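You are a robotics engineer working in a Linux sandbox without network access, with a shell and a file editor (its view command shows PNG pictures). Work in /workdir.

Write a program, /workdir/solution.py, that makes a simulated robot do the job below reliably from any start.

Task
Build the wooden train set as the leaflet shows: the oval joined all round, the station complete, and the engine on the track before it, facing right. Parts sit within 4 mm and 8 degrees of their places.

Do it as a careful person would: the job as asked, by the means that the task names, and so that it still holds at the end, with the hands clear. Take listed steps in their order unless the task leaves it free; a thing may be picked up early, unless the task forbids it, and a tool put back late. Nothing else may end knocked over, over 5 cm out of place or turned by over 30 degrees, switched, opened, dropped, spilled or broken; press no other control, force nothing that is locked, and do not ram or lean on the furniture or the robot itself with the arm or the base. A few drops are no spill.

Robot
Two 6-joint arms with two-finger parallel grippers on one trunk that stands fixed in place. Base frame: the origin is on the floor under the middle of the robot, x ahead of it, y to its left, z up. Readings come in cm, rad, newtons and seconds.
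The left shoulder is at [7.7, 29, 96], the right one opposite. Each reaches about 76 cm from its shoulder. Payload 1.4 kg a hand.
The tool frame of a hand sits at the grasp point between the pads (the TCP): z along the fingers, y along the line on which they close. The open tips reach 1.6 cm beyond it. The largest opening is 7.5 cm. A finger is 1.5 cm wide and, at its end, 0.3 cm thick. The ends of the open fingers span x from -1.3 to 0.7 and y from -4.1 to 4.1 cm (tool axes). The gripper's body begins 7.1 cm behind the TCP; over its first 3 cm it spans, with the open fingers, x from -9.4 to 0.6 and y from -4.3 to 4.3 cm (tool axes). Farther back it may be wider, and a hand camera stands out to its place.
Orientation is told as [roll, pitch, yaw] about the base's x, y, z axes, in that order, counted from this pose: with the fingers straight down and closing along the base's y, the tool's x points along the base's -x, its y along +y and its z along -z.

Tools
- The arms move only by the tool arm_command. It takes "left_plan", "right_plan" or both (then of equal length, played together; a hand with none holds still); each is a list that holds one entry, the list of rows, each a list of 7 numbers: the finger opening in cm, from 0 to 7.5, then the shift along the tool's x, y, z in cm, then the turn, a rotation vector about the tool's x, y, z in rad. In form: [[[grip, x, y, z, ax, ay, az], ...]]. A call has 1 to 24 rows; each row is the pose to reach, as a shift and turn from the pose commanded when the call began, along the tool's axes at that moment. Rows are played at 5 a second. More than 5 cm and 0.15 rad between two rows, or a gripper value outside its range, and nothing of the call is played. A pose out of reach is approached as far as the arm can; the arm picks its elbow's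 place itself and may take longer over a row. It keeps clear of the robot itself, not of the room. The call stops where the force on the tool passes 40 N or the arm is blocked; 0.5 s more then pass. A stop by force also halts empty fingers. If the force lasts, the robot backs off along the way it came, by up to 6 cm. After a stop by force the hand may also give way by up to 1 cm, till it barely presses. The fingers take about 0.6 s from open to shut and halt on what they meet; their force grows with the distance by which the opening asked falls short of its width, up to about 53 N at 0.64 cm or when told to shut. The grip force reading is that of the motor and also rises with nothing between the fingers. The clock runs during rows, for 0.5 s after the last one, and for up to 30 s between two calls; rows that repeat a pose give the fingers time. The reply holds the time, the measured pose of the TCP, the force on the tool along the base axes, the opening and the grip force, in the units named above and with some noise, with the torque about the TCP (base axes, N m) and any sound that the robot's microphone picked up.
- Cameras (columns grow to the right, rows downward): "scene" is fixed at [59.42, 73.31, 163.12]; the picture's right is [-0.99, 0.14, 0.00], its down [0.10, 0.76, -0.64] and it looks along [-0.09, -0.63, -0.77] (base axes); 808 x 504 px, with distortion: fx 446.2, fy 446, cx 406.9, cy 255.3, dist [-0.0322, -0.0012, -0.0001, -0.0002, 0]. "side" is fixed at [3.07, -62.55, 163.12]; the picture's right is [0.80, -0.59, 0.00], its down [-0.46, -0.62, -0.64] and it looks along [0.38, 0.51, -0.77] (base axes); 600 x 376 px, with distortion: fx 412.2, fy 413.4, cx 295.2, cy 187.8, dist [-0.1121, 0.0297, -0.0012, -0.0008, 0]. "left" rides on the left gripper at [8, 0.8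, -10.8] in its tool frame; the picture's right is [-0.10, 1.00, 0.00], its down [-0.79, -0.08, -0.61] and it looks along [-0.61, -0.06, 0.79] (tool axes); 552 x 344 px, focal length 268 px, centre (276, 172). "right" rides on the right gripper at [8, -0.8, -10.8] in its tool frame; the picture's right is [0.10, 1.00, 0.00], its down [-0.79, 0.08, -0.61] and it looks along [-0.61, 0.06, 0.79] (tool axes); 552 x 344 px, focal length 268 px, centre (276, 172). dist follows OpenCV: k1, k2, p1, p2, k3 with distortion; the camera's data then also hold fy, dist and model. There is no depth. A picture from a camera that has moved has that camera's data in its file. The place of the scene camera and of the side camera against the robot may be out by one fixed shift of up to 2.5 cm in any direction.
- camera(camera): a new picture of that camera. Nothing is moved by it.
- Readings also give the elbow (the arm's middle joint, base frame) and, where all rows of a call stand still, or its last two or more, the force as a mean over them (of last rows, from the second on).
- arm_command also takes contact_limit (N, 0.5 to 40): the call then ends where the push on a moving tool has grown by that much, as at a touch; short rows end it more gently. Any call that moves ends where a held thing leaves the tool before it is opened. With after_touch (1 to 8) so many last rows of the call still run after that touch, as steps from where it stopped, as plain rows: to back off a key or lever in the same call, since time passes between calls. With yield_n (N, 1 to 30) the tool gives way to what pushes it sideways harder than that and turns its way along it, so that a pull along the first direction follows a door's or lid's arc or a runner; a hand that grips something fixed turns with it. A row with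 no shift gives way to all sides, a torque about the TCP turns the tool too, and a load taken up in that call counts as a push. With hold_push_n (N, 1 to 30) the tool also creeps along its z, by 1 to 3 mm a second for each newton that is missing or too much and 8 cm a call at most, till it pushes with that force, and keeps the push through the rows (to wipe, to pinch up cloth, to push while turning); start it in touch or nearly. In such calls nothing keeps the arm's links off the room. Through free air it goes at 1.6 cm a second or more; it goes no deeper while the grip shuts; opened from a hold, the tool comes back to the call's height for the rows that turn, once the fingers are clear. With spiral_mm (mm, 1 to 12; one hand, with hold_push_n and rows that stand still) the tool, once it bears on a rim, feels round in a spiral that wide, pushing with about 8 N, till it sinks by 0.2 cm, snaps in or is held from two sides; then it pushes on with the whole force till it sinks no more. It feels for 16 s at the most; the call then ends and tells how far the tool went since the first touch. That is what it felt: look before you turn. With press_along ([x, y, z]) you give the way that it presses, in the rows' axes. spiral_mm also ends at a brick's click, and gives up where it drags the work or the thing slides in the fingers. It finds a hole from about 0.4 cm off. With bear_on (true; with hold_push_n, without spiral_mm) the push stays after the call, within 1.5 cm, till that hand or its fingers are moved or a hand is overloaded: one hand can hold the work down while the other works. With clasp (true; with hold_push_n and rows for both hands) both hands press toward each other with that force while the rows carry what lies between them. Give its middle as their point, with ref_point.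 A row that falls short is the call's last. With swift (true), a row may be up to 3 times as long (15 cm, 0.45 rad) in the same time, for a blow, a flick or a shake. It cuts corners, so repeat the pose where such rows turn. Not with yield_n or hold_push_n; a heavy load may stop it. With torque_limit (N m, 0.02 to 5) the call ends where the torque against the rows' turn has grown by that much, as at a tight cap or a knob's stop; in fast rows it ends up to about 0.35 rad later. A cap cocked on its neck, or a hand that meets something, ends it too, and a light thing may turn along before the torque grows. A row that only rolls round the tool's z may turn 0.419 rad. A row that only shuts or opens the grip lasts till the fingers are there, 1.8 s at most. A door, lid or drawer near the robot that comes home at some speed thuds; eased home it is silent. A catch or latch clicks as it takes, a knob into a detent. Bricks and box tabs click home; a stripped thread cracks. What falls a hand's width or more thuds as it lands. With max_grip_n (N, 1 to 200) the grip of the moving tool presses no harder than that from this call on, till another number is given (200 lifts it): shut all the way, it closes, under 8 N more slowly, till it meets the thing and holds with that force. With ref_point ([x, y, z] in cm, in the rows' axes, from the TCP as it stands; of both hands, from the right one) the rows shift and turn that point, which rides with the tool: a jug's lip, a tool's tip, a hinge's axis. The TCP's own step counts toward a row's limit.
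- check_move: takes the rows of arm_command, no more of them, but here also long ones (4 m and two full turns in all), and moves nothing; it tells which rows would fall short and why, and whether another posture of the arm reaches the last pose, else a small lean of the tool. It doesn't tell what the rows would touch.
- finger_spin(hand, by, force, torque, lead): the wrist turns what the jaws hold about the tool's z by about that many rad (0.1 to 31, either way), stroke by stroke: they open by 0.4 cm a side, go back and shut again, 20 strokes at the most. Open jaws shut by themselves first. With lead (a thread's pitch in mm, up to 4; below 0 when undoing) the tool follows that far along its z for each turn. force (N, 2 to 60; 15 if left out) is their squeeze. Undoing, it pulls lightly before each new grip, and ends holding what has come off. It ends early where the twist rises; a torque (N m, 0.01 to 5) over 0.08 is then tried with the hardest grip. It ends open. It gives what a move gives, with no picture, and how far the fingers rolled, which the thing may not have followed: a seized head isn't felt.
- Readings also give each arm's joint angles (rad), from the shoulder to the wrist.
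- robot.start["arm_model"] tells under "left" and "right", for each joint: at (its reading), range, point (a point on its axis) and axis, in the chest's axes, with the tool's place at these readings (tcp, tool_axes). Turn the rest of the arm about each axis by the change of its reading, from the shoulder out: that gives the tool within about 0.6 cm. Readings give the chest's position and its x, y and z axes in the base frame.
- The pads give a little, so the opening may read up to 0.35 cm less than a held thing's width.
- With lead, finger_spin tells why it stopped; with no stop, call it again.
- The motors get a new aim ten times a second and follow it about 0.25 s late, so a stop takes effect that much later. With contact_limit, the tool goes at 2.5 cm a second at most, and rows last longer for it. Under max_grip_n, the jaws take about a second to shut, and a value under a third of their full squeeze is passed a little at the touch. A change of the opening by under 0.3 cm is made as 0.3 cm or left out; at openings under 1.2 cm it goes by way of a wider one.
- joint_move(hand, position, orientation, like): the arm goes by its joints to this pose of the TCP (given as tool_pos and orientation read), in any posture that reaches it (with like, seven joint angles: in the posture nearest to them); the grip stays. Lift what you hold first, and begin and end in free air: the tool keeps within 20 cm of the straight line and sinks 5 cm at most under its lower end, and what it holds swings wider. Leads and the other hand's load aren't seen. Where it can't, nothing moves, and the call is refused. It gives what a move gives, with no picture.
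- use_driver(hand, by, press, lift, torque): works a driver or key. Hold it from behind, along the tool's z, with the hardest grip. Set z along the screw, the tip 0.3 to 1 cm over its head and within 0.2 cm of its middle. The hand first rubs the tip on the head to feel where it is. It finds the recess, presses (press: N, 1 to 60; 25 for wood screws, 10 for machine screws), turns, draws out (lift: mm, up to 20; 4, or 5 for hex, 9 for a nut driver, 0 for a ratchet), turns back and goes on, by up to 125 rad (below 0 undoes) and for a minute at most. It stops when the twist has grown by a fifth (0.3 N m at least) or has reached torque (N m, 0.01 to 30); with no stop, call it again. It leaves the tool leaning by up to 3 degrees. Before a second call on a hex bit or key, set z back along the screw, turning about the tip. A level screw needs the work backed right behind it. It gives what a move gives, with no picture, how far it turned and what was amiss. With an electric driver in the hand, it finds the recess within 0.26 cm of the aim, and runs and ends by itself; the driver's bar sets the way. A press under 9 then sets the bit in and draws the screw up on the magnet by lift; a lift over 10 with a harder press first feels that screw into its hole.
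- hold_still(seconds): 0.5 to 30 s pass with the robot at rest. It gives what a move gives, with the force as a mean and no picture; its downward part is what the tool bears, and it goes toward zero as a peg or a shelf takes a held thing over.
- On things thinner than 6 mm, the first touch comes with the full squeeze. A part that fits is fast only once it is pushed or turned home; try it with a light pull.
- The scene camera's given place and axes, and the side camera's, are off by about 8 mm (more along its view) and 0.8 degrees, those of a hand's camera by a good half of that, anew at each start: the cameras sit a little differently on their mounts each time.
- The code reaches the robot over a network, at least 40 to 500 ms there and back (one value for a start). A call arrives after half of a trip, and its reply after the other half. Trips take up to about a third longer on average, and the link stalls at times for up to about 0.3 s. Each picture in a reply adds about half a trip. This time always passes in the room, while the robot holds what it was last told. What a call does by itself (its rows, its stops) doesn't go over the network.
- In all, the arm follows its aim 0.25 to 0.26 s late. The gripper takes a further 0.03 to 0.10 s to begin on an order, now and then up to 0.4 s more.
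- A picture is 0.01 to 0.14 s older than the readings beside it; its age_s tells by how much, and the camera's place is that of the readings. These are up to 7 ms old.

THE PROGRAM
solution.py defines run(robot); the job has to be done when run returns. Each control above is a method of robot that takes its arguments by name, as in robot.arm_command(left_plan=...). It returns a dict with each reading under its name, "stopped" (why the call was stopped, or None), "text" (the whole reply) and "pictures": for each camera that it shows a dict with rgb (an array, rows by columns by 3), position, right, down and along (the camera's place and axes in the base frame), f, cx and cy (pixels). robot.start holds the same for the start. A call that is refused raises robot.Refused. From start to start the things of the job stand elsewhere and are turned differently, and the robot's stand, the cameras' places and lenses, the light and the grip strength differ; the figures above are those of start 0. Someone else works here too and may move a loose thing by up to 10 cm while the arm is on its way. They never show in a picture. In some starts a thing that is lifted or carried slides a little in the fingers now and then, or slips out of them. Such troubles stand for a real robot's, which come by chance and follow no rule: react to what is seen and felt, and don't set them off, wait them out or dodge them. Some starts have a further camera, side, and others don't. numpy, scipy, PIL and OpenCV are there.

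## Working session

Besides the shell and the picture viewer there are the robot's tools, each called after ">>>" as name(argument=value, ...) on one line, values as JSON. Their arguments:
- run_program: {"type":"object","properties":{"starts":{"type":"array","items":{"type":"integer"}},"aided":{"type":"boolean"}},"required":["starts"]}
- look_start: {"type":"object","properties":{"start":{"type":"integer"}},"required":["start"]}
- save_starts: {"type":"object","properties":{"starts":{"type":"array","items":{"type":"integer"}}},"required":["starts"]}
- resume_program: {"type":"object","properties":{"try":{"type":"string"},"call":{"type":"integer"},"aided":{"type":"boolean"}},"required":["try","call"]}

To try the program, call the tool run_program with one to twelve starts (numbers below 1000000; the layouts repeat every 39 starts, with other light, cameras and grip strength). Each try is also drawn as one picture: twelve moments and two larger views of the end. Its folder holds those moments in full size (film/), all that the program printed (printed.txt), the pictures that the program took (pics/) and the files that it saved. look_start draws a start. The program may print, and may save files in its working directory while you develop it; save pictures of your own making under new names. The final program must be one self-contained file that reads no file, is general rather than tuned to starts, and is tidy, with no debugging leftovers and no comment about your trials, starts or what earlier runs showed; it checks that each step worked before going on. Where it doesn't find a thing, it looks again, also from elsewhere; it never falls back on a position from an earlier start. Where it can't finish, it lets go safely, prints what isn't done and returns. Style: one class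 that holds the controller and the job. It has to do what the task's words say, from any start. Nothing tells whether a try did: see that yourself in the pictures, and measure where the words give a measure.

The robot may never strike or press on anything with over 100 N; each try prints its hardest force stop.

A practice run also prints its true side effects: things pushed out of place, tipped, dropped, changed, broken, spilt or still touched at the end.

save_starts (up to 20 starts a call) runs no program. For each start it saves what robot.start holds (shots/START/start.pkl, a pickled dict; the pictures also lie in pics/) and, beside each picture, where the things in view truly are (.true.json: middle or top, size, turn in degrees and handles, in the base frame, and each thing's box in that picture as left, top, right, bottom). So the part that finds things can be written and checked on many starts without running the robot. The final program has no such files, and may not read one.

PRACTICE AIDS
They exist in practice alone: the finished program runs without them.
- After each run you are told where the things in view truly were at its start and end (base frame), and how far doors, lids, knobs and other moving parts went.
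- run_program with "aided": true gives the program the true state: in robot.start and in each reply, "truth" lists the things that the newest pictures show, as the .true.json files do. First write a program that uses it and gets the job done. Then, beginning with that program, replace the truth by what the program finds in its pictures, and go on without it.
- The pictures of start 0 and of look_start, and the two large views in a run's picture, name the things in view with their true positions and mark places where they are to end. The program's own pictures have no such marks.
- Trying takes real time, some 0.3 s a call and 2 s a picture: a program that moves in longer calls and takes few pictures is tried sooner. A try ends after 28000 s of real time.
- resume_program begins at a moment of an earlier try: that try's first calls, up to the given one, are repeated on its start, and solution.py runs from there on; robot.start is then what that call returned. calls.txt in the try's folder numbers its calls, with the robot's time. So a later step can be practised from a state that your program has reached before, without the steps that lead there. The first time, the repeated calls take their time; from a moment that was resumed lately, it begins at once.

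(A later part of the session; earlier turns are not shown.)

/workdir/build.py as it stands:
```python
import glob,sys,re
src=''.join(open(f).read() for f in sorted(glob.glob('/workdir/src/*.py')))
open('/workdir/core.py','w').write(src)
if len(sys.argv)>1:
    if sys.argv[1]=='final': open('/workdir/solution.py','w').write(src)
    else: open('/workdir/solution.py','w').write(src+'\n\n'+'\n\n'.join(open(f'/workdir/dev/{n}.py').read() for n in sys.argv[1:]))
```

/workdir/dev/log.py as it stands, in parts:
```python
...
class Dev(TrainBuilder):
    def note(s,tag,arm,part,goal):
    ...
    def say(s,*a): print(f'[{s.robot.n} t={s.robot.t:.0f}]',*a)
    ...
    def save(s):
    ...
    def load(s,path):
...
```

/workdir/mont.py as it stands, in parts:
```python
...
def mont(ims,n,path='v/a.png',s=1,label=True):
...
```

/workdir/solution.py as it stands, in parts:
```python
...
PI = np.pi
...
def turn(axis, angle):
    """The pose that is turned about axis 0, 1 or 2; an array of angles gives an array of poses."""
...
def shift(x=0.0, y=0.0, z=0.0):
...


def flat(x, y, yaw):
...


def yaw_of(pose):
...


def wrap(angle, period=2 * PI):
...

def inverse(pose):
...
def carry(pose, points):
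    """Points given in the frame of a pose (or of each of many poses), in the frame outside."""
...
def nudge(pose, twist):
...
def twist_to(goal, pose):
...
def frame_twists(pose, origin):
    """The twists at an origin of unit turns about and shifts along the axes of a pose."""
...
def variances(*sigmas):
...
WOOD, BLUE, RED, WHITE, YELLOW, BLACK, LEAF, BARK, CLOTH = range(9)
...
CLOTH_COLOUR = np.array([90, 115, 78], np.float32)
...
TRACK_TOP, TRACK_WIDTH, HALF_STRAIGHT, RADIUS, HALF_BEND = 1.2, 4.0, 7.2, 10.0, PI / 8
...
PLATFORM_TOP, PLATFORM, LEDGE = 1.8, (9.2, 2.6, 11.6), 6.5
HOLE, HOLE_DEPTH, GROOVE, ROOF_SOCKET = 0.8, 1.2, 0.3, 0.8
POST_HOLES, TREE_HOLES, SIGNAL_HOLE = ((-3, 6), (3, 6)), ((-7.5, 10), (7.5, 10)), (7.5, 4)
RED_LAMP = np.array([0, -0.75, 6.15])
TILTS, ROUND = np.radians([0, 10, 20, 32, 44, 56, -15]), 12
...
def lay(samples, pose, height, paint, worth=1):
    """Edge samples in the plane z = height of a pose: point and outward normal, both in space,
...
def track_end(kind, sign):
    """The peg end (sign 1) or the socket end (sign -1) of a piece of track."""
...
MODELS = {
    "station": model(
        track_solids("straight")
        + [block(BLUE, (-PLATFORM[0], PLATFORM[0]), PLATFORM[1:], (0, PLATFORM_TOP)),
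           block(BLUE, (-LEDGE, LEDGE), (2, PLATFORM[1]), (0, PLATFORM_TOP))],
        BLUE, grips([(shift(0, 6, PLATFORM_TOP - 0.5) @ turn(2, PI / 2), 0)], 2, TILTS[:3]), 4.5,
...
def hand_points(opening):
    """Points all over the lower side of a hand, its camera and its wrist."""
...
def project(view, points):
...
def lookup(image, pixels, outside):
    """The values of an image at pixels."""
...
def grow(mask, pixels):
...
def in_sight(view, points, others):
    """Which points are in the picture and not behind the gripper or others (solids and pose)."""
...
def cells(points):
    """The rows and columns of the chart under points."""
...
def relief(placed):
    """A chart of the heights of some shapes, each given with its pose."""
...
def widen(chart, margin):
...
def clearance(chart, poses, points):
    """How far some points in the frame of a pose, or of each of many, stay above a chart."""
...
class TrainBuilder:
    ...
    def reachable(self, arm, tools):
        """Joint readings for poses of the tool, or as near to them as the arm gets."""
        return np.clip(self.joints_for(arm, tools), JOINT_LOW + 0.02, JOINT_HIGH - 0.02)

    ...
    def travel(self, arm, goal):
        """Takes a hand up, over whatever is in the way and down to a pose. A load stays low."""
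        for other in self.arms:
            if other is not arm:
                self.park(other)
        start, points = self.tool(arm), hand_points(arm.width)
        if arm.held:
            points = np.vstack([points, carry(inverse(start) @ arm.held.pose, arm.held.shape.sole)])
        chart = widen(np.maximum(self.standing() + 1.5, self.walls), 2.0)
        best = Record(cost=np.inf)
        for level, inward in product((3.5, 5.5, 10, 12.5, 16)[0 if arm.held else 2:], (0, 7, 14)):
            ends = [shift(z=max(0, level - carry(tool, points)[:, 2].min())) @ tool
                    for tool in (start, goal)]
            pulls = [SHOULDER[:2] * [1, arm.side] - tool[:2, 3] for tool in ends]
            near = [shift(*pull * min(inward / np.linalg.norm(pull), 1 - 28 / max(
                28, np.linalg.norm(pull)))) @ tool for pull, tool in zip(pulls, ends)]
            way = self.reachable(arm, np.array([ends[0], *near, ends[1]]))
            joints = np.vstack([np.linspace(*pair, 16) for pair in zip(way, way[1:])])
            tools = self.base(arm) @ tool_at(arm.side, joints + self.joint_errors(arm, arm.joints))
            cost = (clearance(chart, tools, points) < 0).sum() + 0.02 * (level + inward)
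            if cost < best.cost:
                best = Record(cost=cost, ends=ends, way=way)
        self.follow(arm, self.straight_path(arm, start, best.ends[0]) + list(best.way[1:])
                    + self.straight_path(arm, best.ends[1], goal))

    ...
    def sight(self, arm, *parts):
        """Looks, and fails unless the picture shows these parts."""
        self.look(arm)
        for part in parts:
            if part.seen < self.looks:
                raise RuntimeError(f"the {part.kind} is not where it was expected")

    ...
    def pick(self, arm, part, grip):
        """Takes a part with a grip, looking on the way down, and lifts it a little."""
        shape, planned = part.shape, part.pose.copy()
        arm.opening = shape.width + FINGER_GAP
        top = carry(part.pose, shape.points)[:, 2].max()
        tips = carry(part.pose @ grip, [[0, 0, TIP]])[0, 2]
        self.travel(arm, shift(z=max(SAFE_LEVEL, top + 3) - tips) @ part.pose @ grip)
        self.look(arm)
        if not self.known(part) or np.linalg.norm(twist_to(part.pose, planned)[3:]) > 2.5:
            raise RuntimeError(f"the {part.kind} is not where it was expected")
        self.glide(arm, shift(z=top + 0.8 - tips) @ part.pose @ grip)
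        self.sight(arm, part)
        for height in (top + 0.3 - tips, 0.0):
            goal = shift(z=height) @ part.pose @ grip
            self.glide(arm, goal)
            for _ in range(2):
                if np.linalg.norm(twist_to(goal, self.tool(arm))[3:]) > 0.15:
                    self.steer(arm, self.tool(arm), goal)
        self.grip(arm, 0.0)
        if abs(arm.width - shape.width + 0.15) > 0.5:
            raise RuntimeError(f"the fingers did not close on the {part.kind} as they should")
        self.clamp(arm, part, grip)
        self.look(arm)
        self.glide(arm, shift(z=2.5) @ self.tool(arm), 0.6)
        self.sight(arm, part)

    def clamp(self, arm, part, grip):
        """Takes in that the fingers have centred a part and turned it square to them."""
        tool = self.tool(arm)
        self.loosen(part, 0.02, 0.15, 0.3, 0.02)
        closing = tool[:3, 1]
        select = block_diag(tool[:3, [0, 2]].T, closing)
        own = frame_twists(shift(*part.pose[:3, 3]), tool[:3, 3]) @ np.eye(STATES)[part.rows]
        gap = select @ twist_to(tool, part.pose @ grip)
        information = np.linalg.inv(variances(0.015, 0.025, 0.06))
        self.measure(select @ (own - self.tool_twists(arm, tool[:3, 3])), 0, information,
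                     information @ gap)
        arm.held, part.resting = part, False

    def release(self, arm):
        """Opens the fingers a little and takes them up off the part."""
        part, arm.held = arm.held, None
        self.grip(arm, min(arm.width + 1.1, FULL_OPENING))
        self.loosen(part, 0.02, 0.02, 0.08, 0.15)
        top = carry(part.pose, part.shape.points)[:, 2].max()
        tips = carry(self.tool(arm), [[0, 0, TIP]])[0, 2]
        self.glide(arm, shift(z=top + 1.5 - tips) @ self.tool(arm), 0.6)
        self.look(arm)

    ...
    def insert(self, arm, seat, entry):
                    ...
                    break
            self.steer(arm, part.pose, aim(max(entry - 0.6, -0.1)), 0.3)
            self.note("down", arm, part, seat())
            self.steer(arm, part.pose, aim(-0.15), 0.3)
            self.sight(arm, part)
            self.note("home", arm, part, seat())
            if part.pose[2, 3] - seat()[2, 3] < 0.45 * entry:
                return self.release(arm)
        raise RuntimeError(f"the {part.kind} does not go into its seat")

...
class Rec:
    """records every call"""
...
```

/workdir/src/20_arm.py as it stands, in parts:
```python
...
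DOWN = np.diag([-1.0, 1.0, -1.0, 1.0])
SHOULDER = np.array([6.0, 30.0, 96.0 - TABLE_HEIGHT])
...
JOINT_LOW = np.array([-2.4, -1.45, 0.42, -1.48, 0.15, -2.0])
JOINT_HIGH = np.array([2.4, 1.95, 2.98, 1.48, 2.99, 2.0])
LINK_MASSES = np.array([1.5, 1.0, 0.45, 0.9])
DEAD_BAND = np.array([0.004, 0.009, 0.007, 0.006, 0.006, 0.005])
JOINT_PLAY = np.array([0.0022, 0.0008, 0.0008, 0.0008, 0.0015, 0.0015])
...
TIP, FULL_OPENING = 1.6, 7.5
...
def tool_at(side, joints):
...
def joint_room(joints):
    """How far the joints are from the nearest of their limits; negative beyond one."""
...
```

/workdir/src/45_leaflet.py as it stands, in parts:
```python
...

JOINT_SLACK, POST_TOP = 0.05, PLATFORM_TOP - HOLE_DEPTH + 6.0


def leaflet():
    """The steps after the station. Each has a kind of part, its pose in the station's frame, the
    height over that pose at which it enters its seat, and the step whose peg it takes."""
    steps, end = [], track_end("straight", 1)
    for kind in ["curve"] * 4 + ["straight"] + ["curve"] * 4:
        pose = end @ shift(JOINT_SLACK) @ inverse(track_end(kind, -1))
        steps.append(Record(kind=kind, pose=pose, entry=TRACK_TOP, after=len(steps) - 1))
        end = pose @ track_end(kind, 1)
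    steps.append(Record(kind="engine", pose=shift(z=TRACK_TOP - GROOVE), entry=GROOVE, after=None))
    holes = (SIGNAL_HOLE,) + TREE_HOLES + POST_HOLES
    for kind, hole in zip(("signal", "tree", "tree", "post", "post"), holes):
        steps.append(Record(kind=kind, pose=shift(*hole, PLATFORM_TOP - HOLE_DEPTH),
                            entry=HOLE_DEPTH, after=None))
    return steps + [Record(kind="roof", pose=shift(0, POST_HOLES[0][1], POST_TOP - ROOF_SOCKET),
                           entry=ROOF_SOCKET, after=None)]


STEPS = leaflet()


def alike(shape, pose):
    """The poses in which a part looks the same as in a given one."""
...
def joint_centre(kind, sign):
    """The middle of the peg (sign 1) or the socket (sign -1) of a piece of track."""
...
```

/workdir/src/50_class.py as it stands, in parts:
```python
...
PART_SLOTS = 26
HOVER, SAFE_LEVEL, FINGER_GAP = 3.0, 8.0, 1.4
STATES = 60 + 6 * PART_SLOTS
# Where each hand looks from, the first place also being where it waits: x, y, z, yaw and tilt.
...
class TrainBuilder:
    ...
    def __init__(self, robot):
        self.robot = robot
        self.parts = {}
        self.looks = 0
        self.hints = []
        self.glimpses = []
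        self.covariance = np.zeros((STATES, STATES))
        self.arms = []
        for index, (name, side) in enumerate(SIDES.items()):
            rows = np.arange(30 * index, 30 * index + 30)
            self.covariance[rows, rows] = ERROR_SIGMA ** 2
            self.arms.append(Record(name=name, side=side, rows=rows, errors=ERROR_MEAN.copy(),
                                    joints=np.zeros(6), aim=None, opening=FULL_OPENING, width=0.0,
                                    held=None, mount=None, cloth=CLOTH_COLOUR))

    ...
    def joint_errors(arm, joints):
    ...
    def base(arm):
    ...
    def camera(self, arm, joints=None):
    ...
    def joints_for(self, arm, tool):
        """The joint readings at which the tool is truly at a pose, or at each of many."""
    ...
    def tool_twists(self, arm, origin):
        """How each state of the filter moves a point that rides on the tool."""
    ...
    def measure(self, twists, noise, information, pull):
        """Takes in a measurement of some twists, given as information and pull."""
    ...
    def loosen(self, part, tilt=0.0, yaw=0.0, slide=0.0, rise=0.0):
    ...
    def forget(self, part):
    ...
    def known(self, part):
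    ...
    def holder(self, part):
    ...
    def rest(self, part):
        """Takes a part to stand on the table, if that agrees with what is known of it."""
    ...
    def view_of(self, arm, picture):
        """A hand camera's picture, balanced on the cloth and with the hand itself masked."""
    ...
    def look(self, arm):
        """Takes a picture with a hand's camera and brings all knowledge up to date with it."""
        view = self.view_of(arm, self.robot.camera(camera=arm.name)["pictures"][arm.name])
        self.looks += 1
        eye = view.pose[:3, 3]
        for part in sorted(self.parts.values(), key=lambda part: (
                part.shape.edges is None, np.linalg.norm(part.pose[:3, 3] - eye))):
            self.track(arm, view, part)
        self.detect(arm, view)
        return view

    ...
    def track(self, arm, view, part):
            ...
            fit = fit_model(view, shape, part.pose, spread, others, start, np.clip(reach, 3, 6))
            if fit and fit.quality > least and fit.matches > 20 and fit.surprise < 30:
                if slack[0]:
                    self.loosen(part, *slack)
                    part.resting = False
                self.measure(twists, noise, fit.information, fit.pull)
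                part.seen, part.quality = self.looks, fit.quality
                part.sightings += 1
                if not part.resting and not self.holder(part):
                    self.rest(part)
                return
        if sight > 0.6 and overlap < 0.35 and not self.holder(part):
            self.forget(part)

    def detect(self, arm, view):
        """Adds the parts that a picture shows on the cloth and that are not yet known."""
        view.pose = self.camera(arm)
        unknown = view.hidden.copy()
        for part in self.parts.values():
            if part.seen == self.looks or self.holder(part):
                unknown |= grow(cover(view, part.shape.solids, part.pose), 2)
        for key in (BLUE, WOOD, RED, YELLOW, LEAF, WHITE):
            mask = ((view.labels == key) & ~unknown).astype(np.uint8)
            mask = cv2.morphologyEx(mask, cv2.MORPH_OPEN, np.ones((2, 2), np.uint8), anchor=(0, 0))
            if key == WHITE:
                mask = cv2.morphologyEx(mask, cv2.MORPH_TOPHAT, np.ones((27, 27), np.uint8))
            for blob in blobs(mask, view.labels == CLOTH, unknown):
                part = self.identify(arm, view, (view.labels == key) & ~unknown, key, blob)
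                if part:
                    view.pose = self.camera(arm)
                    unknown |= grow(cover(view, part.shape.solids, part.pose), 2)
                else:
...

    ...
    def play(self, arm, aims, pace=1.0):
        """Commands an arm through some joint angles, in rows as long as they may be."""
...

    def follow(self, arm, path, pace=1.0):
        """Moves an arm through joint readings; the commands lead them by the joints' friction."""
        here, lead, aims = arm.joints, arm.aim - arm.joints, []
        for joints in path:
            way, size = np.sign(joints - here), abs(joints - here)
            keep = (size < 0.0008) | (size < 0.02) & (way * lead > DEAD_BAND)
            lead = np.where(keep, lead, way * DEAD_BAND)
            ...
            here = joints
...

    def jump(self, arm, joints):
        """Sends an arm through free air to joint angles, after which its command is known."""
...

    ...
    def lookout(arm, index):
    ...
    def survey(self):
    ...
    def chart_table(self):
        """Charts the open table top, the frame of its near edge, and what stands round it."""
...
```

```bash
cd /workdir
python3 - <<'EOF'
p='build.py';s=open(p).read()
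s=s.replace("open('/workdir/solution.py','w').write(src)\n    else","open('/workdir/solution.py','w').write(''.join(l for l in src.splitlines(True) if not l.rstrip().endswith('# dev')))\n    else")
open(p,'w').write(s)
p='src/20_arm.py';s=open(p).read()
s=s.replace("DEAD_BAND = np.array([0.004, 0.009, 0.007, 0.006, 0.006, 0.005])","DEAD_BAND = np.array([0.0027, 0.007, 0.0035, 0.0025, 0.0023, 0.0038])")
open(p,'w').write(s)
p='src/45_leaflet.py';s=open(p).read()
s=s.replace("JOINT_SLACK, POST_TOP = 0.05,","JOINT_SLACK, POST_TOP = 0.06,")
i=s.index('def leaflet');j=s.index('STEPS = leaflet()')
s=s[:i]+'''def joined(kind, previous, pose):
    """The pose of a piece of track that goes straight on from the peg of another."""
    return pose @ track_end(previous, 1) @ shift(JOINT_SLACK) @ inverse(track_end(kind, -1))


def leaflet():
    """The steps in their order. Each has a kind of part, its pose in the station's frame, and the
    height over that pose at which it enters its seat."""
    steps = [("station", np.eye(4), 0.0)]
    for kind in ["curve"] * 4 + ["straight"] + ["curve"] * 4:
        steps.append((kind, joined(kind, *steps[-1][:2]), TRACK_TOP))
    steps.append(("engine", shift(z=TRACK_TOP - GROOVE), GROOVE))
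    holes = (SIGNAL_HOLE,) + TREE_HOLES + POST_HOLES
    for kind, hole in zip(("signal", "tree", "tree", "post", "post"), holes):
        steps.append((kind, shift(*hole, PLATFORM_TOP - HOLE_DEPTH), HOLE_DEPTH))
    steps.append(("roof", shift(0, POST_HOLES[0][1], POST_TOP - ROOF_SOCKET), ROOF_SOCKET))
    return [Record(index=index, kind=kind, shape=MODELS[kind], pose=pose, entry=entry,
                   track=kind in ("curve", "straight"))
            for index, (kind, pose, entry) in enumerate(steps)]


'''+s[j:]
s=s.replace("STEPS = leaflet()\n","STEPS = leaflet()\nOVAL = STEPS[:10]\n")
s+='''

def laid_on(anchors, targets):
    """The motion on the table that lays two points as well as it can on two others."""
    (x, y), (u, v) = (points[1, :2] - points[0, :2] for points in (anchors, targets))
    return (flat(*targets.mean(0)[:2], np.arctan2(v, u) - np.arctan2(y, x))
            @ shift(*-anchors.mean(0)[:2]))


def nearest_alike(shape, goal, pose):
    """Of the poses that look like a goal, the one that is turned most like a pose."""
    if shape.folds == ROUND:
        return flat(0, 0, yaw_of(pose)) + goal * [0, 0, 0, 1] - np.diag([0, 0, 0, 1])
    goals = alike(shape, goal)
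    return goals[abs(wrap(yaw_of(goals) - yaw_of(pose))).argmin()]


def misfit(shape, pose, goal):
    """How far a part is from a goal: sideways, in height, in its turn and in its tilt."""
    goal = nearest_alike(shape, goal, pose)
    ends = np.outer((-1, 1), (0.3 * np.ptp(shape.points[:, 0]), 0, 0))
    gaps = carry(pose, ends) - carry(goal, ends)
    return Record(side=np.linalg.norm(gaps[:, :2], axis=1).max(), height=gaps[:, 2].max(),
                  yaw=abs(wrap(yaw_of(pose) - yaw_of(goal))),
                  tilt=np.arccos(min(pose[2, 2], 1.0)))
'''
s=s.replace("        return flat(0, 0, yaw_of(pose)) + goal * [0, 0, 0, 1] - np.diag([0, 0, 0, 1])","        return shift(*goal[:3, 3]) @ turn(2, yaw_of(pose))")
open(p,'w').write(s)

p='src/50_class.py';s=open(p).read()
i=s.index('    def follow(');j=s.index('    def jump(')
s=s[:i]+'''    def follow(self, arm, path, pace=1.0):
        """Moves an arm through joint readings; the commands lead them by the joints' friction."""
        changes = np.diff([arm.joints] + list(path), axis=0)
        self.play(arm, path + DEAD_BAND * np.tanh(changes / 0.0035), pace)

'''+s[j:]
s=s.replace("        self.glimpses = []\n","        self.glimpses = []\n        self.top = self.walls = self.edge = self.site = None\n        self.random = np.random.default_rng(0)\n        self.touch_ups = np.zeros(len(STEPS))\n")
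s=s.replace("held=None, mount=None, cloth=CLOTH_COLOUR))","held=None, mount=None, cloth=CLOTH_COLOUR, view=None))")
s=s.replace('''        view = self.view_of(arm, self.robot.camera(camera=arm.name)["pictures"][arm.name])
''','''        arm.view = view = self.view_of(arm, self.robot.camera(camera=arm.name)["pictures"][arm.name])
''')
s=s.replace('''                if not part.resting and not self.holder(part):
                    self.rest(part)
                return
''','''                if not part.resting and not self.holder(part):
                    self.rest(part)
                if part.kind == "signal":
                    self.find_lamps(view, part, fit.pose, others)
                return
''')
s=s.replace('''    def detect(self, arm, view):''','''    def find_lamps(self, view, signal, pose, others):
        """Weighs up which face of the signal bears the lamps, and turns its model to suit."""
        faces = pose @ turn(2, np.arange(4) * PI / 2)
        lamps = carry(faces, [RED_LAMP])[:, 0]
        toward = view.pose[:3, 3] - lamps
        distances = np.linalg.norm(toward, axis=1)
        facing = -(faces[:, :3, 1] * toward).sum(1) / distances
        red = lookup(grow(view.labels == RED, 1), project(view, lamps), False)
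        clear = in_sight(view, lamps, others) & (facing > 0.25)
        signal.lamps += clear * np.where(red, 2, -1) * facing * 20 / distances
        if not self.holder(signal):
            face = signal.lamps.argmax()
            signal.pose = signal.pose @ turn(2, face * PI / 2)
            signal.lamps = np.roll(signal.lamps, -face)

    def detect(self, arm, view):''')
open(p,'w').write(s)
EOF
cat > src/60_work.py <<'EOF'

    def inspect(self, point):
        """Has the better placed hand look at a point, from a new side each time."""
        best = Record(cost=np.inf)
        for arm in self.arms:
            x, y, z, yaw, tilt = self.random.uniform((-32, -28, 12, -1.7, -0.2),
                                                     (12, 28, 20, 1.7, 0.7), (1500, 5)).T
            x, y = x + point[0], y + point[1]
            tools = (shift(x, y, z) @ turn(2, yaw + np.arctan2(y - arm.side * SHOULDER[1], x))
                     @ turn(1, -tilt) @ DOWN)
            cameras = tools @ inverse(self.tool(arm)) @ self.camera(arm)
            local = carry(inverse(cameras), [point])[:, 0]
            pixels = arm.view.focal * local[:, :2] / np.maximum(local[:, 2:], 1) + arm.view.centre
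            hidden = grow(np.pad(arm.view.hidden[1:-1, 1:-1], 1, constant_values=True), 45)
            distances = np.linalg.norm(local, axis=1)
            costs = distances * (2 - cameras[:, 2, 3] / distances) + 0.3 * np.maximum(
                0, -arm.side * y)
            able = (joint_room(self.joints_for(arm, tools)) > 0.15) & ~lookup(hidden, pixels, True)
            able[able] = clearance(widen(self.walls, 3), tools[able], hand_points(arm.width)) > 0
            if able.any() and costs[able].min() < best.cost:
                best = Record(cost=costs[able].min(), arm=arm, tool=tools[able][costs[able].argmin()])
        if best.cost < np.inf:
            self.travel(best.arm, best.tool)
            self.look(best.arm)

    def missing(self):
        kinds = [part.kind for part in self.parts.values()]
        return [kind for kind, shape in MODELS.items() if kinds.count(kind) < shape.count]

    def search(self):
        """Looks for missing parts: first where something showed, then all over the table."""
        top = ~grow(~self.top, 10)
        grid = [np.array([x, y, 0.0]) for x in (28, 48, 66) for y in range(-54, 55, 18)]
        visited = []
        while self.missing():
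            explained = widen(self.standing(), 2) > 0
            hints = [hint for hint in self.hints[::-1] if not explained[cells(hint)]]
            points = [point for point in hints + grid if top[cells(point)]
                      and all(np.linalg.norm(point - other) > 7 for other in visited)]
            if not points:
                break
            visited.append(points[0])
            self.inspect(points[0])
        self.hints.clear()

    # ------------------------------------------------------------------------- room to move in

    def standing(self, parts=None):
        """A chart of the heights of some parts, or of all that are not in a hand."""
        if parts is None:
            parts = [part for part in self.parts.values() if not self.holder(part)]
        return relief((part.shape, part.pose) for part in parts)

    def obstacles(self, part):
        """Charts of what to keep off when moving a part, each with the price of not doing so."""
        others = [other for other in self.parts.values() if other is not part]
        loose = {other.slot for other in self.loose()}
        everything = np.maximum(self.standing(others), widen(self.walls, 0.5))
        fixed = np.maximum(self.standing([other for other in others if other.slot not in loose]),
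                           widen(self.walls, 0.5))
        movable = self.standing([other for other in others if other.slot in loose])
        return Record(movable=widen(movable, 1.0), hand=[
            (widen(fixed, 0.25), np.inf), (widen(movable, 0.5), BLOCKED),
            (widen(everything, 0.75), 1.0), (widen(everything, 1.5), 0.4)])

    def grip_costs(self, arm, shape, grips, poses, obstacles, costs=0.0):
        """Adds to costs, for each pose of a part and each grip on it, how awkward that is."""
        tools = poses[:, None] @ grips
        costs = costs + np.zeros(tools.shape[:2])
        for height in (0, HOVER):
            able = np.isfinite(costs)
            room = joint_room(self.joints_for(arm, shift(z=height) @ tools[able]))
            costs[able] += np.where(room > 0.05, 0.06 / np.maximum(room, 0.05), np.inf)
        able = np.isfinite(costs)
        points = carry(tools[able], hand_points(shape.width + FINGER_GAP))
        under = cells(points)
        for chart, price in obstacles.hand:
            costs[able] += np.where((points[..., 2] < chart[under]).any(-1), price, 0)
        return costs

    def plan(self, part, goals, obstacles, extra=0.0):
        """The easiest way to take a part straight to one of some poses, each with an extra cost."""
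        shape, best = part.shape, Record(cost=np.inf, part=part)
        extra = extra + BLOCKED * (clearance(obstacles.movable, goals, shape.sole) < -0.1)
        for arm in self.arms:
            if arm.held is part:
                grips, costs = (inverse(part.pose) @ self.tool(arm))[None], 0.0
            elif self.holder(part):
                continue
            else:
                grips = shape.grips
                costs = self.grip_costs(arm, shape, grips, part.pose[None], obstacles,
                                        shape.grip_costs)
            costs = self.grip_costs(arm, shape, grips, goals, obstacles, costs + extra[:, None])
            goal, grip = np.unravel_index(costs.argmin(), costs.shape)
            if costs[goal, grip] < best.cost:
                best = Record(cost=costs[goal, grip], part=part, arm=arm, goal=goals[goal],
                              grip=grips[grip])
        return best

    def plan_stopover(self, part, goals, obstacles, aside):
        """The best way to a free spot from which a part can go on to one of some poses. A part
        that is put aside stays clear of the oval."""
        shape = part.shape
        x, y, yaw = self.random.uniform((20, -55, -PI), (62, 55, PI), (4000, 3)).T
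        x[:48], y[:48] = carry(part.pose, [shape.centre])[0, :2]
        spots = flat(x, y, yaw) @ shift(*-shape.centre[:2])
        others = self.standing([other for other in self.parts.values() if other is not part])
        taken = np.maximum(widen(others, 2.25), np.maximum(widen(self.walls, 6), grow(~self.top, 10)))
        oval = widen(relief((step.shape, self.frame() @ step.pose) for step in OVAL), 3.5)
        spots = spots[clearance(taken, spots, shape.sole) >= 0][:350]
        inside = clearance(oval, spots, shape.sole) < 0
        onward = np.full(len(spots), 12.0 if aside else np.inf)
        for arm in self.arms:
            costs = self.grip_costs(arm, shape, shape.grips, goals, obstacles, shape.grip_costs).min(0)
            easy = np.argsort(costs)[:24]
            onward = np.minimum(onward, self.grip_costs(
                arm, shape, shape.grips[easy], spots, obstacles, costs[easy]).min(1, initial=np.inf))
        extra = onward + inside * (np.inf if aside else 0.3) + 0.02 * np.linalg.norm(
            spots[:, :3, 3] - part.pose[:3, 3], axis=1)
        best = np.argsort(extra)[:200]
        if not len(best):
            return Record(cost=np.inf, part=part)
        return self.plan(part, spots[best], obstacles, extra[best])

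    def blocker(self, plan):
        """A loose part that is in the way of a plan, if there is one."""
        shape = plan.part.shape
        tools = np.array([plan.goal] + [plan.part.pose] * (not plan.arm.held)) @ plan.grip
        for other in self.loose():
            chart = self.standing([other])
            if other is not plan.part and (
                    clearance(widen(chart, 1.0), plan.goal, shape.sole) < -0.1 or clearance(
                        widen(chart, 0.5), tools, hand_points(shape.width + FINGER_GAP)).min() < 0):
                return other
        return None

    def reachable(self, arm, tools):
        """Joint readings for poses of the tool, or as near to them as the arm gets."""
        return np.clip(self.joints_for(arm, tools), JOINT_LOW + 0.02, JOINT_HIGH - 0.02)

    def straight_path(self, arm, start, goal):
        twist = twist_to(goal, start)
        count = int(max(np.linalg.norm(twist[3:]) / 2.5, np.linalg.norm(twist[:3]) / 0.12)) + 1
        return list(self.reachable(arm, np.array(
            [nudge(start, share * twist) for share in np.arange(1, count + 1) / count])))

    def glide(self, arm, tool, pace=1.0):
        self.follow(arm, self.straight_path(arm, self.tool(arm), tool), pace)

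    def travel(self, arm, goal):
        """Takes a hand up, over whatever is in the way and down to a pose. A load stays low."""
        if not np.allclose(goal, self.tool(arm, self.lookout(arm, 0))):
            self.park(self.arms[arm is self.arms[0]])
        start, points = self.tool(arm), hand_points(arm.width)
        if arm.held:
            points = np.vstack([points, carry(inverse(start) @ arm.held.pose, arm.held.shape.sole)])
        chart = widen(np.maximum(self.standing() + 1.5, self.walls), 2.0)
        best = Record(cost=np.inf)
        for level, inward in product((3.5, 5.5, 9, 11.5, 15)[0 if arm.held else 2:], (0, 7, 14)):
            ends = [shift(z=max(0, level - carry(tool, points)[:, 2].min())) @ tool
                    for tool in (start, goal)]
            pulls = [SHOULDER[:2] * [1, arm.side] - tool[:2, 3] for tool in ends]
            near = [shift(*pull * np.clip(np.linalg.norm(pull) - 28, 0, inward) / np.linalg.norm(pull))
                    @ tool for pull, tool in zip(pulls, ends)]
            way = self.reachable(arm, np.array([ends[0], *near, ends[1]]))
            joints = np.vstack([np.linspace(way[i], way[i + 1], count)
                                for i, count in enumerate((5, 30, 5))])
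            tools = self.base(arm) @ tool_at(arm.side, joints + self.joint_errors(arm, arm.joints))
            cost = (clearance(chart, tools, points) < 0).sum() + 0.02 * (level + inward)
            if cost < best.cost:
                best = Record(cost=cost, ends=ends, way=list(way[1:] if inward else way[3:]))
        self.follow(arm, self.straight_path(arm, start, best.ends[0]) + best.way
                    + self.straight_path(arm, best.ends[1], goal))

    def park(self, arm):
        home = self.lookout(arm, 0)
        if abs(arm.joints - home).max() > 0.1:
            self.travel(arm, self.tool(arm, home))

    # ------------------------------------------------------------------------ taking and setting

    def sight(self, arm, part):
        """Looks, and fails unless the picture shows a part."""
        self.look(arm)
        if part.seen < self.looks:
            if not arm.held:
                self.forget(part)
            raise RuntimeError(f"the {part.kind} is not where it was expected")

    def holding_at(self, arm, pose):
        """The pose of the tool that brings the part it holds to a pose."""
        return pose @ inverse(arm.held.pose) @ self.tool(arm)

    def pick(self, arm, part, grip):
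        """Closes the fingers on a part, looking on the way down."""
        shape, planned = part.shape, part.pose.copy()
        arm.opening = shape.width + FINGER_GAP
        top = carry(part.pose, shape.points)[:, 2].max()
        tips = carry(part.pose @ grip, [[0, 0, TIP]])[0, 2]
        self.travel(arm, shift(z=max(SAFE_LEVEL, top + 2.5) - tips) @ part.pose @ grip)
        self.look(arm)
        change = twist_to(part.pose, planned)
        if not self.known(part) or np.linalg.norm(change[3:]) > 2 or np.linalg.norm(change[:3]) > 0.3:
            raise RuntimeError(f"the {part.kind} is not where it was expected")
        self.glide(arm, shift(z=top + 0.8 - tips) @ part.pose @ grip)
        self.sight(arm, part)
        for height in (top + 0.3 - tips, 0.0):
            goal = shift(z=height) @ part.pose @ grip
            for _ in range(3):
                if np.linalg.norm(twist_to(goal, self.tool(arm))[3:]) > 0.17:
                    self.glide(arm, goal)
        self.note("grip", arm, part, self.tool(arm) @ inverse(grip))  # dev
        self.grip(arm, 0.0)
        if abs(arm.width - shape.width + 0.1) > 0.5:
            raise RuntimeError(f"the fingers did not close on the {part.kind} as they should")
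        self.clamp(arm, part, grip)
        self.look(arm)
        self.note("held", arm, part, self.tool(arm) @ inverse(grip))  # dev

    def clamp(self, arm, part, grip):
        """Takes in that the fingers have centred a part and turned it square to them."""
        tool = self.tool(arm)
        self.loosen(part, 0.02, 0.1, 0.2, 0.02)
        select = block_diag(tool[:3, [0, 2]].T, tool[:3, 1])
        own = frame_twists(shift(*part.pose[:3, 3]), tool[:3, 3]) @ np.eye(STATES)[part.rows]
        gap = select @ twist_to(tool, part.pose @ grip)
        information = np.linalg.inv(variances(0.015, 0.025, 0.06))
        self.measure(select @ (own - self.tool_twists(arm, tool[:3, 3])), 0, information,
                     information @ gap)
        arm.held, part.resting = part, False

    def take(self, plan):
        """Gets the part of a plan into the hand and clear of the table."""
        if not plan.arm.held:
            self.pick(plan.arm, plan.part, plan.grip)
            self.glide(plan.arm, shift(z=HOVER) @ self.tool(plan.arm), 0.4)
            self.sight(plan.arm, plan.part)
            self.note("lifted", plan.arm, plan.part, self.tool(plan.arm) @ inverse(plan.grip))  # dev

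    def release(self, arm):
        """Opens the fingers a little and takes them up off the part."""
        part, arm.held = arm.held, None
        self.grip(arm, min(arm.width + 1.1, FULL_OPENING))
        self.loosen(part, 0.02, 0.02, 0.08, 0.15)
        self.jostle(part)
        top = carry(part.pose, part.shape.points)[:, 2].max()
        tips = carry(self.tool(arm), [[0, 0, TIP]])[0, 2]
        self.glide(arm, shift(z=top + 1.5 - tips) @ self.tool(arm), 0.4)
        self.look(arm)

    def jostle(self, part):
        """Allows for a part having pushed its neighbours a little."""
        for other in self.parts.values():
            if other is not part and np.linalg.norm(other.pose[:3, 3] - part.pose[:3, 3]) < 17:
                share = 0.3 if other.kind == "station" else 1.0
                self.loosen(other, 0, 0.006 * share, 0.04 * share)

    def lower(self, arm, pose):
        """Brings the held part down to a pose in which it stands on something."""
        for _ in range(3):
            self.glide(arm, self.holding_at(arm, shift(z=-0.05) @ pose), 0.3)
            if carry(arm.held.pose, arm.held.shape.sole)[:, 2].min() < pose[2, 3] + 0.1:
                return

    def set_down(self, plan):
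        """Carries out a plan that ends with its part standing on the table."""
        self.take(plan)
        self.travel(plan.arm, self.holding_at(plan.arm, shift(z=2.0) @ plan.goal))
        self.sight(plan.arm, plan.part)
        self.note("over", plan.arm, plan.part, plan.goal)  # dev
        self.lower(plan.arm, plan.goal)
        self.note("down", plan.arm, plan.part, plan.goal)  # dev
        self.release(plan.arm)

    def insert(self, arm, step):
        """Steers the held part into the seat of a step. Where it lands on the rim, it is lifted
        again and set on anew."""
        part = arm.held

        def seat():
            return nearest_alike(part.shape, self.seat(step), part.pose)

        def over(height):
            return self.holding_at(arm, shift(z=height) @ seat())

        for height in (step.entry + 1.2, step.entry + 0.4):
            self.glide(arm, over(height))
            self.sight(arm, part)
        for _ in range(14):
            self.note("hover", arm, part, seat())  # dev
            heights = step.entry + np.array([0.3, 0.2, -0.1, -0.45])
            self.follow(arm, self.reachable(arm, np.array([over(height) for height in heights])), 0.2)
            self.jostle(part)
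            if misfit(part.shape, part.pose, seat()).height < step.entry - 0.2:
                self.glide(arm, over(-0.1), 0.3)
            self.sight(arm, part)
            if misfit(part.shape, part.pose, seat()).height < 0.5 * step.entry:
                self.note("home", arm, part, seat())  # dev
                return
        raise RuntimeError(f"the {part.kind} does not go into its seat")

    def settle(self, arm, step):
        """Shifts the held part within its seat to just where the leaflet has it, and lets go."""
        part = arm.held
        for _ in range(4):
            goal = self.frame() @ step.pose if step.track and step.index < 9 else self.seat(step)
            goal = nearest_alike(part.shape, goal, part.pose)
            off = misfit(part.shape, part.pose, goal)
            self.note("settle", arm, part, goal)  # dev
            if off.side < 0.09 and off.height < 0.2 and off.yaw < 0.05:
                break
            self.glide(arm, self.holding_at(arm, shift(z=0.05) @ goal))
            self.jostle(part)
            self.sight(arm, part)
        self.release(arm)
        self.note("after", arm, part, nearest_alike(part.shape, self.frame() @ step.pose, part.pose))  # dev

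    # ---------------------------------------------------------------------------------- the steps

    def choose_site(self):
        """Picks the place for the station, facing the robot, at which the oval is easiest to lay."""
        clear = Record(hand=[(widen(self.walls, 1.5), np.inf)])
        others = widen(self.standing([part for part in self.parts.values() if part.kind != "station"]), 1.5)
        sites = [self.edge @ flat(max(4.0, 24 - self.edge[0, 3]) + x, y, -PI / 2)
                 for x in (0, 2) for y in range(-6, 7, 2)]
        costs = np.zeros(len(sites))
        for step in OVAL:
            poses = np.array(sites) @ step.pose
            easiest = np.min([self.grip_costs(arm, step.shape, step.shape.grips, poses, clear,
                                              step.shape.grip_costs) for arm in self.arms], (0, 2))
            costs += np.minimum(easiest, 20) + 0.3 * (clearance(others, poses, step.shape.sole) < 0)
        self.site = sites[costs.argmin()]

    def frame(self):
        """The pose of the station once it stands on its site; until then, the site."""
        station = self.occupant(STEPS[0])
        return station.pose if station else self.site

    def occupant(self, step):
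        """The part that sits in the seat of a step, if one does."""
        goal = self.frame() @ step.pose if step.index else self.site
        reach, twist = (3.5, 0.15) if not step.index else (1.2, 0.15) if step.track else (0.6, 0.7)
        for part in self.parts.values():
            if part.kind == step.kind and not self.holder(part):
                off = misfit(part.shape, part.pose, goal)
                if (off.side < reach and off.yaw < twist and off.tilt < 0.12
                        and off.height < max(0.18, 0.4 * step.entry)):
                    return part
        return None

    def loose(self):
        seated = {part.slot for part in map(self.occupant, STEPS) if part}
        return [part for part in self.parts.values() if part.slot not in seated]

    def seat(self, step):
        """Where the part of a step goes in, by what is known now of the parts that it joins."""
        pose = self.frame() @ step.pose
        if step.track:
            before, after = (self.occupant(OVAL[(step.index + way) % len(OVAL)]) for way in (-1, 1))
            pose = joined(step.kind, before.kind, before.pose) if before else pose
            if after:
                ends = np.array([(pose @ joint_centre(step.kind, sign))[:3, 3] for sign in (-1, 1)])
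                socket = after.pose @ joint_centre(after.kind, -1) @ shift(-JOINT_SLACK)
                pose = laid_on(ends, np.array([ends[0], socket[:3, 3]])) @ pose
        elif step.kind == "roof":
            posts = [self.occupant(other) for other in STEPS if other.kind == "post"]
            if all(posts):
                tops = np.array([carry(post.pose, [[0, 0, 6.0]])[0] for post in posts])
                pose = laid_on(carry(self.frame(), np.c_[POST_HOLES, [0, 0]]), tops) @ pose
        return pose

    def put_aside(self, part, depth=0):
        """Takes a loose part out of the way, after whatever is in its own way."""
        goals = np.vstack([alike(step.shape, self.frame() @ step.pose) for step in STEPS
                           if step.kind == part.kind and not self.occupant(step)] or [[self.site]])
        plan = self.plan_stopover(part, goals, self.obstacles(part), part.kind != "station")
        self.say("aside", part.kind, part.pose[:2, 3], plan.cost)  # dev
        if plan.cost == np.inf or depth > 2:
            raise RuntimeError(f"the {part.kind} cannot be put aside")
        blocker = None if plan.arm.held else self.blocker(plan)
        if blocker:
            self.put_aside(blocker, depth + 1)
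        else:
            self.set_down(plan)

    def work_on(self, step):
        """Does a step, or the next thing that is needed for it."""
        held = [arm.held for arm in self.arms if arm.held]
        if held and held[0].kind != step.kind:
            return self.put_aside(held[0])
        parts = held or [part for part in self.loose() if part.kind == step.kind]
        if not parts:
            self.search()
            if step.kind in self.missing():
                raise RuntimeError(f"the {step.kind} is not to be found")
            return None
        goals = alike(step.shape, self.seat(step))
        obstacles = [self.obstacles(part) for part in parts]
        plan = min((self.plan(part, goals, around) for part, around in zip(parts, obstacles)),
                   key=lambda plan: plan.cost)
        direct = True
        if plan.cost > 4.5:
            for part, around in zip(parts, obstacles):
                detour = self.plan_stopover(part, goals, around, False)
                if detour.cost + 0.5 * direct < plan.cost:
                    plan, direct = detour, False
        self.say("step", step.index, step.kind, plan.part.pose[:2, 3], plan.cost, direct)  # dev
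        if plan.cost == np.inf:
            raise RuntimeError(f"the {step.kind} is out of reach")
        blocker = self.blocker(plan)
        if blocker:
            return self.put_aside(plan.arm.held or blocker)
        if not direct or not step.index:
            return self.set_down(plan)
        self.take(plan)
        self.travel(plan.arm, self.holding_at(plan.arm, shift(z=step.entry + 2.2) @ plan.goal))
        self.sight(plan.arm, plan.part)
        self.insert(plan.arm, step)
        return self.settle(plan.arm, step)

    def recover(self):
        """Brings both arms into a known state after something went wrong."""
        for arm in self.arms:
            if arm.held and arm.width < arm.held.shape.width - 0.9:
                self.hints.append(arm.held.pose[:3, 3] * [1, 1, 0])
                self.forget(arm.held)
                arm.held = None
            if not arm.held and arm.opening == 0 and arm.width > 0.5:
                self.grip(arm, min(arm.width + 1.1, FULL_OPENING))
            tips = carry(self.tool(arm), [[0, 0, TIP]])[0, 2]
            if tips < 15:
                self.glide(arm, shift(z=2.0 if arm.held else max(2, 10 - tips)) @ self.tool(arm))
                self.jump(arm, arm.joints)
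                self.look(arm)

    def build(self):
        self.survey()
        self.chart_table()
        self.search()
        self.choose_site()
        self.carry_on()

    def carry_on(self):
        troubles = 0
        for _ in range(80):
            self.save()  # dev
            step = next((step for step in STEPS if not self.occupant(step)), None)
            if step is None or troubles > 6:
                break
            try:
                self.work_on(step)
            except RuntimeError as trouble:
                print("Trying again:", trouble)
                troubles += 1
                self.recover()
        for arm in self.arms:
            self.park(arm)
EOF
python3 - <<'EOF'
p='/workdir/src/50_class.py';s=open(p).read()
s=s.replace("HOVER, SAFE_LEVEL, FINGER_GAP = 3.0, 8.0, 1.4\n","HOVER, SAFE_LEVEL, FINGER_GAP, BLOCKED = 3.0, 8.5, 1.4, 8.0\n")
open(p,'w').write(s)
EOF
cat > dev/main.py <<'EOF'
def run(robot):
    b=Dev(Rec(robot))
    try:
        if robot.start['time_s']>0: b.load(open('/workdir/resume.txt').read().strip());b.carry_on()
        else: b.build()
    except Exception: traceback.print_exc(file=sys.stdout)
    b.save();b.report()
EOF
cat >> dev/log.py <<'EOF'
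    def report(s):
        out=[]
        for st in STEPS:
            p=s.occupant(st)
            if p:
                m=misfit(p.shape,p.pose,s.frame()@st.pose);out.append('%s %.1f/%.1f/%.0f'%(st.kind[:3],m.side*10,m.height*10,np.degrees(m.yaw)))
            else: out.append(st.kind.upper())
        s.say('END',', '.join(out))
EOF
python3 build.py rec log main && python3 -c "import solution"
```

```text
(no output)
```

>>> run_program(starts=[9])

```text
start 9: the program ran to its end; ended at 196 s after 144 calls; force stops 0; side effects: rail curve8 is still touched; picture: runs/016_start9/film.png
truly, at the start (base frame, cm): toy station middle [35.5, 13.5, 74.9], turned -86.0 degrees; curved track middle [50.5, -13.8, 74.6], turned 163.0 degrees; curved track middle [46.0, -4.0, 74.6], turned 169.0 degrees; curved track middle [40.0, -16.3, 74.6], turned -101.0 degrees; curved track middle [27.9, -9.8, 74.6], turned -90.0 degrees; straight track middle [36.0, -29.2, 74.6], turned -12.0 degrees; curved track middle [39.6, 58.3, 74.6], turned 6.0 degrees; curved track middle [58.1, 35.9, 74.6], turned -82.0 degrees; curved track middle [44.2, 30.5, 74.6], turned -32.0 degrees; curved track middle [33.0, 41.8, 74.6], turned -47.0 degrees; toy engine middle [26.3, 56.5, 76.6], turned 76.0 degrees; roof post middle [47.9, 7.2, 77.0], turned 112.0 degrees; roof post middle [61.4, -32.7, 77.0], turned -171.0 degrees; toy signal middle [54.5, -25.1, 77.5], turned -95.0 degrees; toy tree middle [52.0, 59.6, 77.3], turned -42.0 degrees; toy tree middle [48.7, -23.2, 77.3], turned -131.0 degrees
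truly, at the end (base frame, cm): toy station middle [30.5, 6.5, 74.9], turned -89.0 degrees; curved track middle [50.5, -13.8, 74.6], turned 163.0 degrees; curved track middle [46.0, -4.0, 74.6], turned 169.0 degrees; curved track middle [40.0, -16.3, 74.6], turned -101.0 degrees; curved track middle [27.0, -4.9, 74.6], turned -67.0 degrees; straight track middle [36.0, -29.2, 74.6], turned -12.0 degrees; curved track middle [39.6, 58.3, 74.6], turned 6.0 degrees; curved track middle [58.1, 35.9, 74.6], turned -82.0 degrees; curved track middle [44.2, 30.5, 74.6], turned -32.0 degrees; curved track middle [25.7, 41.1, 94.0], turned 3.0 degrees; toy engine middle [26.3, 56.5, 76.6], turned 76.0 degrees; roof post middle [47.9, 7.2, 77.0], turned 112.0 degrees; roof post middle [61.4, -32.7, 77.0], turned -171.0 degrees; toy signal middle [54.5, -25.1, 77.5], turned -95.0 degrees; toy tree middle [52.0, 59.6, 77.3], turned -42.0 degrees; toy tree middle [48.7, -23.2, 77.3], turned -131.0 degrees
1420416 True
Trying again: the curve is not where it was expected
[53 t=86] step 1 curve [ 22.43 -12.78] 1.444891343761384 True
  [59] grip curve d=[ 0.6  0.2 -1.1]mm rot=[ 0.  -0.1  0. ] q=0.91 lead=[ 1.  9.  3. -4.  2.  2.]
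  [61] held curve d=[ 0.2 -0.1 -0.9]mm rot=[ 0.1 -0.3 -0.8] q=0.75 lead=[  1.  -1.  22. -16.   2.   4.]
  [63] lifted curve d=[ 0.2 -0.1 -0.9]mm rot=[-0.  -0.5 -0.9] q=0.82 lead=[  1.  -3. -13.   4.   0.  -1.]
  [69] hover curve d=[ 1.2  0.9 14.3]mm rot=[0.2 0.  0.1] q=0.93 lead=[ 4.  1.  5. -3.  0. -1.]
  [72] home curve d=[-0.   0.2 -0.2]mm rot=[ 0.2  0.1 -0. ] q=0.93 lead=[  1.   4.  10. -11.   2.   0.]
  [72] settle curve d=[-0.   0.2 -0.2]mm rot=[ 0.2  0.1 -0. ] q=0.93 lead=[  1.   4.  10. -11.   2.   0.]
  [75] after curve d=[-0.2  0.2 -0.1]mm rot=[ 0.1  0.  -0. ] q=0.99 lead=[ -1. -13.   5.   0.   0.   1.]
[75 t=114] step 2 curve [32.58 41.53] 0.5300986789183304 True
  [81] grip curve d=[ 1.3 -0.1  1.1]mm rot=[ 0.1 -0.3 -0.1] q=1.00 lead=[ 0.  2.  5. -5.  0. -4.]
  [83] held curve d=[ 0.4 -0.7  1.7]mm rot=[ 0.1 -0.3 -1.6] q=0.92 lead=[ 0.  2.  1.  3.  0. -4.]
  [85] lifted curve d=[ 0.5 -0.7  1.7]mm rot=[ 0.1 -0.4 -1.6] q=0.91 lead=[ 0. -5. -8.  6. -0.  0.]
Trying again: the curve is not where it was expected
[93 t=140] step 2 curve [ 30.8  -10.58] 0.3562495634717686 True
Trying again: the curve is not where it was expected
[102 t=149] step 2 curve [ 30.75 -10.47] 0.35637437156422147 True
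Trying again: the curve is not where it was expected
[111 t=158] step 2 curve [ 30.83 -10.47] 0.3554088746118031 True
Trying again: the curve is not where it was expected
[118 t=165] step 2 curve [ 30.83 -10.44] 0.3550877338651377 True
Trying again: the curve is not where it was expected
[125 t=172] step 2 curve [ 30.71 -10.21] 0.3554528560836153 True
  [131] hover curve d=[-1.3  1.3 14.6]mm rot=[ 0.2  0.1 -0. ] q=0.72 lead=[ -1.  12. -12.   6.  -2.  -1.]
  [133] hover curve d=[-0.7  0.7 11.5]mm rot=[0.3 0.2 0.2] q=0.73 lead=[  0.  12.   9. -19.   0.   1.]
  [136] home curve d=[-0.1  0.4 -0.4]mm rot=[0. 0. 0.] q=0.71 lead=[-2. 13. -8.  5.  1. -2.]
  [136] settle curve d=[-0.7  0.7 -0.6]mm rot=[ 0.1 -0.1 -0.3] q=0.71 lead=[-2. 13. -8.  5.  1. -2.]
  [138] settle curve d=[-1.   0.4 -0.1]mm rot=[0.3 0.  0.1] q=0.73 lead=[-4.  2. -4. -1. -3. -1.]
Trying again: the curve is not where it was expected
[144 t=196] END sta 0.0/0.0/0, cur 0.6/-0.1/0, CURVE, CURVE, CURVE, STRAIGHT, CURVE, CURVE, CURVE, CURVE, ENGINE, SIGNAL, TREE, TREE, POST, POST, ROOF
```

```bash
cd /workdir && head -14 runs/016_start9/printed.txt; cat > lv.py <<'EOF'
# lv.py run n1 n2 ... : montage of overlay looks (nearest at or before)
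import sys,glob,cv2
from mont import mont
r=glob.glob('runs/'+sys.argv[1]+'*')[0];fs=sorted(glob.glob(r+'/L*.jpg'));ims=[];lab=[]
for a in sys.argv[2:]:
    if '-' in a: lo,hi=map(int,a.split('-'));sel=[f for f in fs if lo<=int(f[-8:-4])<=hi]
    else: sel=[[f for f in fs if int(f[-8:-4])<=int(a)][-1]]
    for f in sel: ims.append(cv2.imread(f)[:,:,::-1]);lab.append(f[-8:-4])
n=len(ims);mont(ims,1 if n==1 else 2 if n<=4 else 3,s=1 if n==1 else .66 if n<=4 else .45,label=lab)
EOF
python3 lv.py 016 33 35 41 43 49 52 85 88 102
```

```text
[28 t=50] step 0 station [30.03 12.7 ] 0.311342445365704 True
  [36] grip station d=[-0.5  0.3 -1.3]mm rot=[-0. -0. -0.] q=0.92 lead=[-3.  1.  9. -9. -1. -2.]
  [38] held station d=[-0.1  0.1 -1. ]mm rot=[ 0.  -0.1  0. ] q=0.92 lead=[-3.  1.  8. -7. -1. -2.]
  [40] lifted station d=[-0.1  0.  -0.9]mm rot=[0. 0. 0.] q=0.92 lead=[ -0. -13.  -7.  12.   2.  -0.]
  [42] over station d=[-0.7  2.9 16. ]mm rot=[0.3 0.3 0.1] q=0.87 lead=[ 3. -1. -8.  7. -4.  3.]
  [43] down station d=[-0.   0.5  0.7]mm rot=[ 0.1  0.1 -0. ] q=0.87 lead=[ 3.  9.  7. -8. -0.  4.]
[46 t=74] step 1 curve [26.37 -9.66] 1.2574134561420416 True
Trying again: the curve is not where it was expected
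[53 t=86] step 1 curve [ 22.43 -12.78] 1.444891343761384 True
  [59] grip curve d=[ 0.6  0.2 -1.1]mm rot=[ 0.  -0.1  0. ] q=0.91 lead=[ 1.  9.  3. -4.  2.  2.]
  [61] held curve d=[ 0.2 -0.1 -0.9]mm rot=[ 0.1 -0.3 -0.8] q=0.75 lead=[  1.  -1.  22. -16.   2.   4.]
  [63] lifted curve d=[ 0.2 -0.1 -0.9]mm rot=[-0.  -0.5 -0.9] q=0.82 lead=[  1.  -3. -13.   4.   0.  -1.]
  [69] hover curve d=[ 1.2  0.9 14.3]mm rot=[0.2 0.  0.1] q=0.93 lead=[ 4.  1.  5. -3.  0. -1.]
  [72] home curve d=[-0.   0.2 -0.2]mm rot=[ 0.2  0.1 -0. ] q=0.93 lead=[  1.   4.  10. -11.   2.   0.]
```

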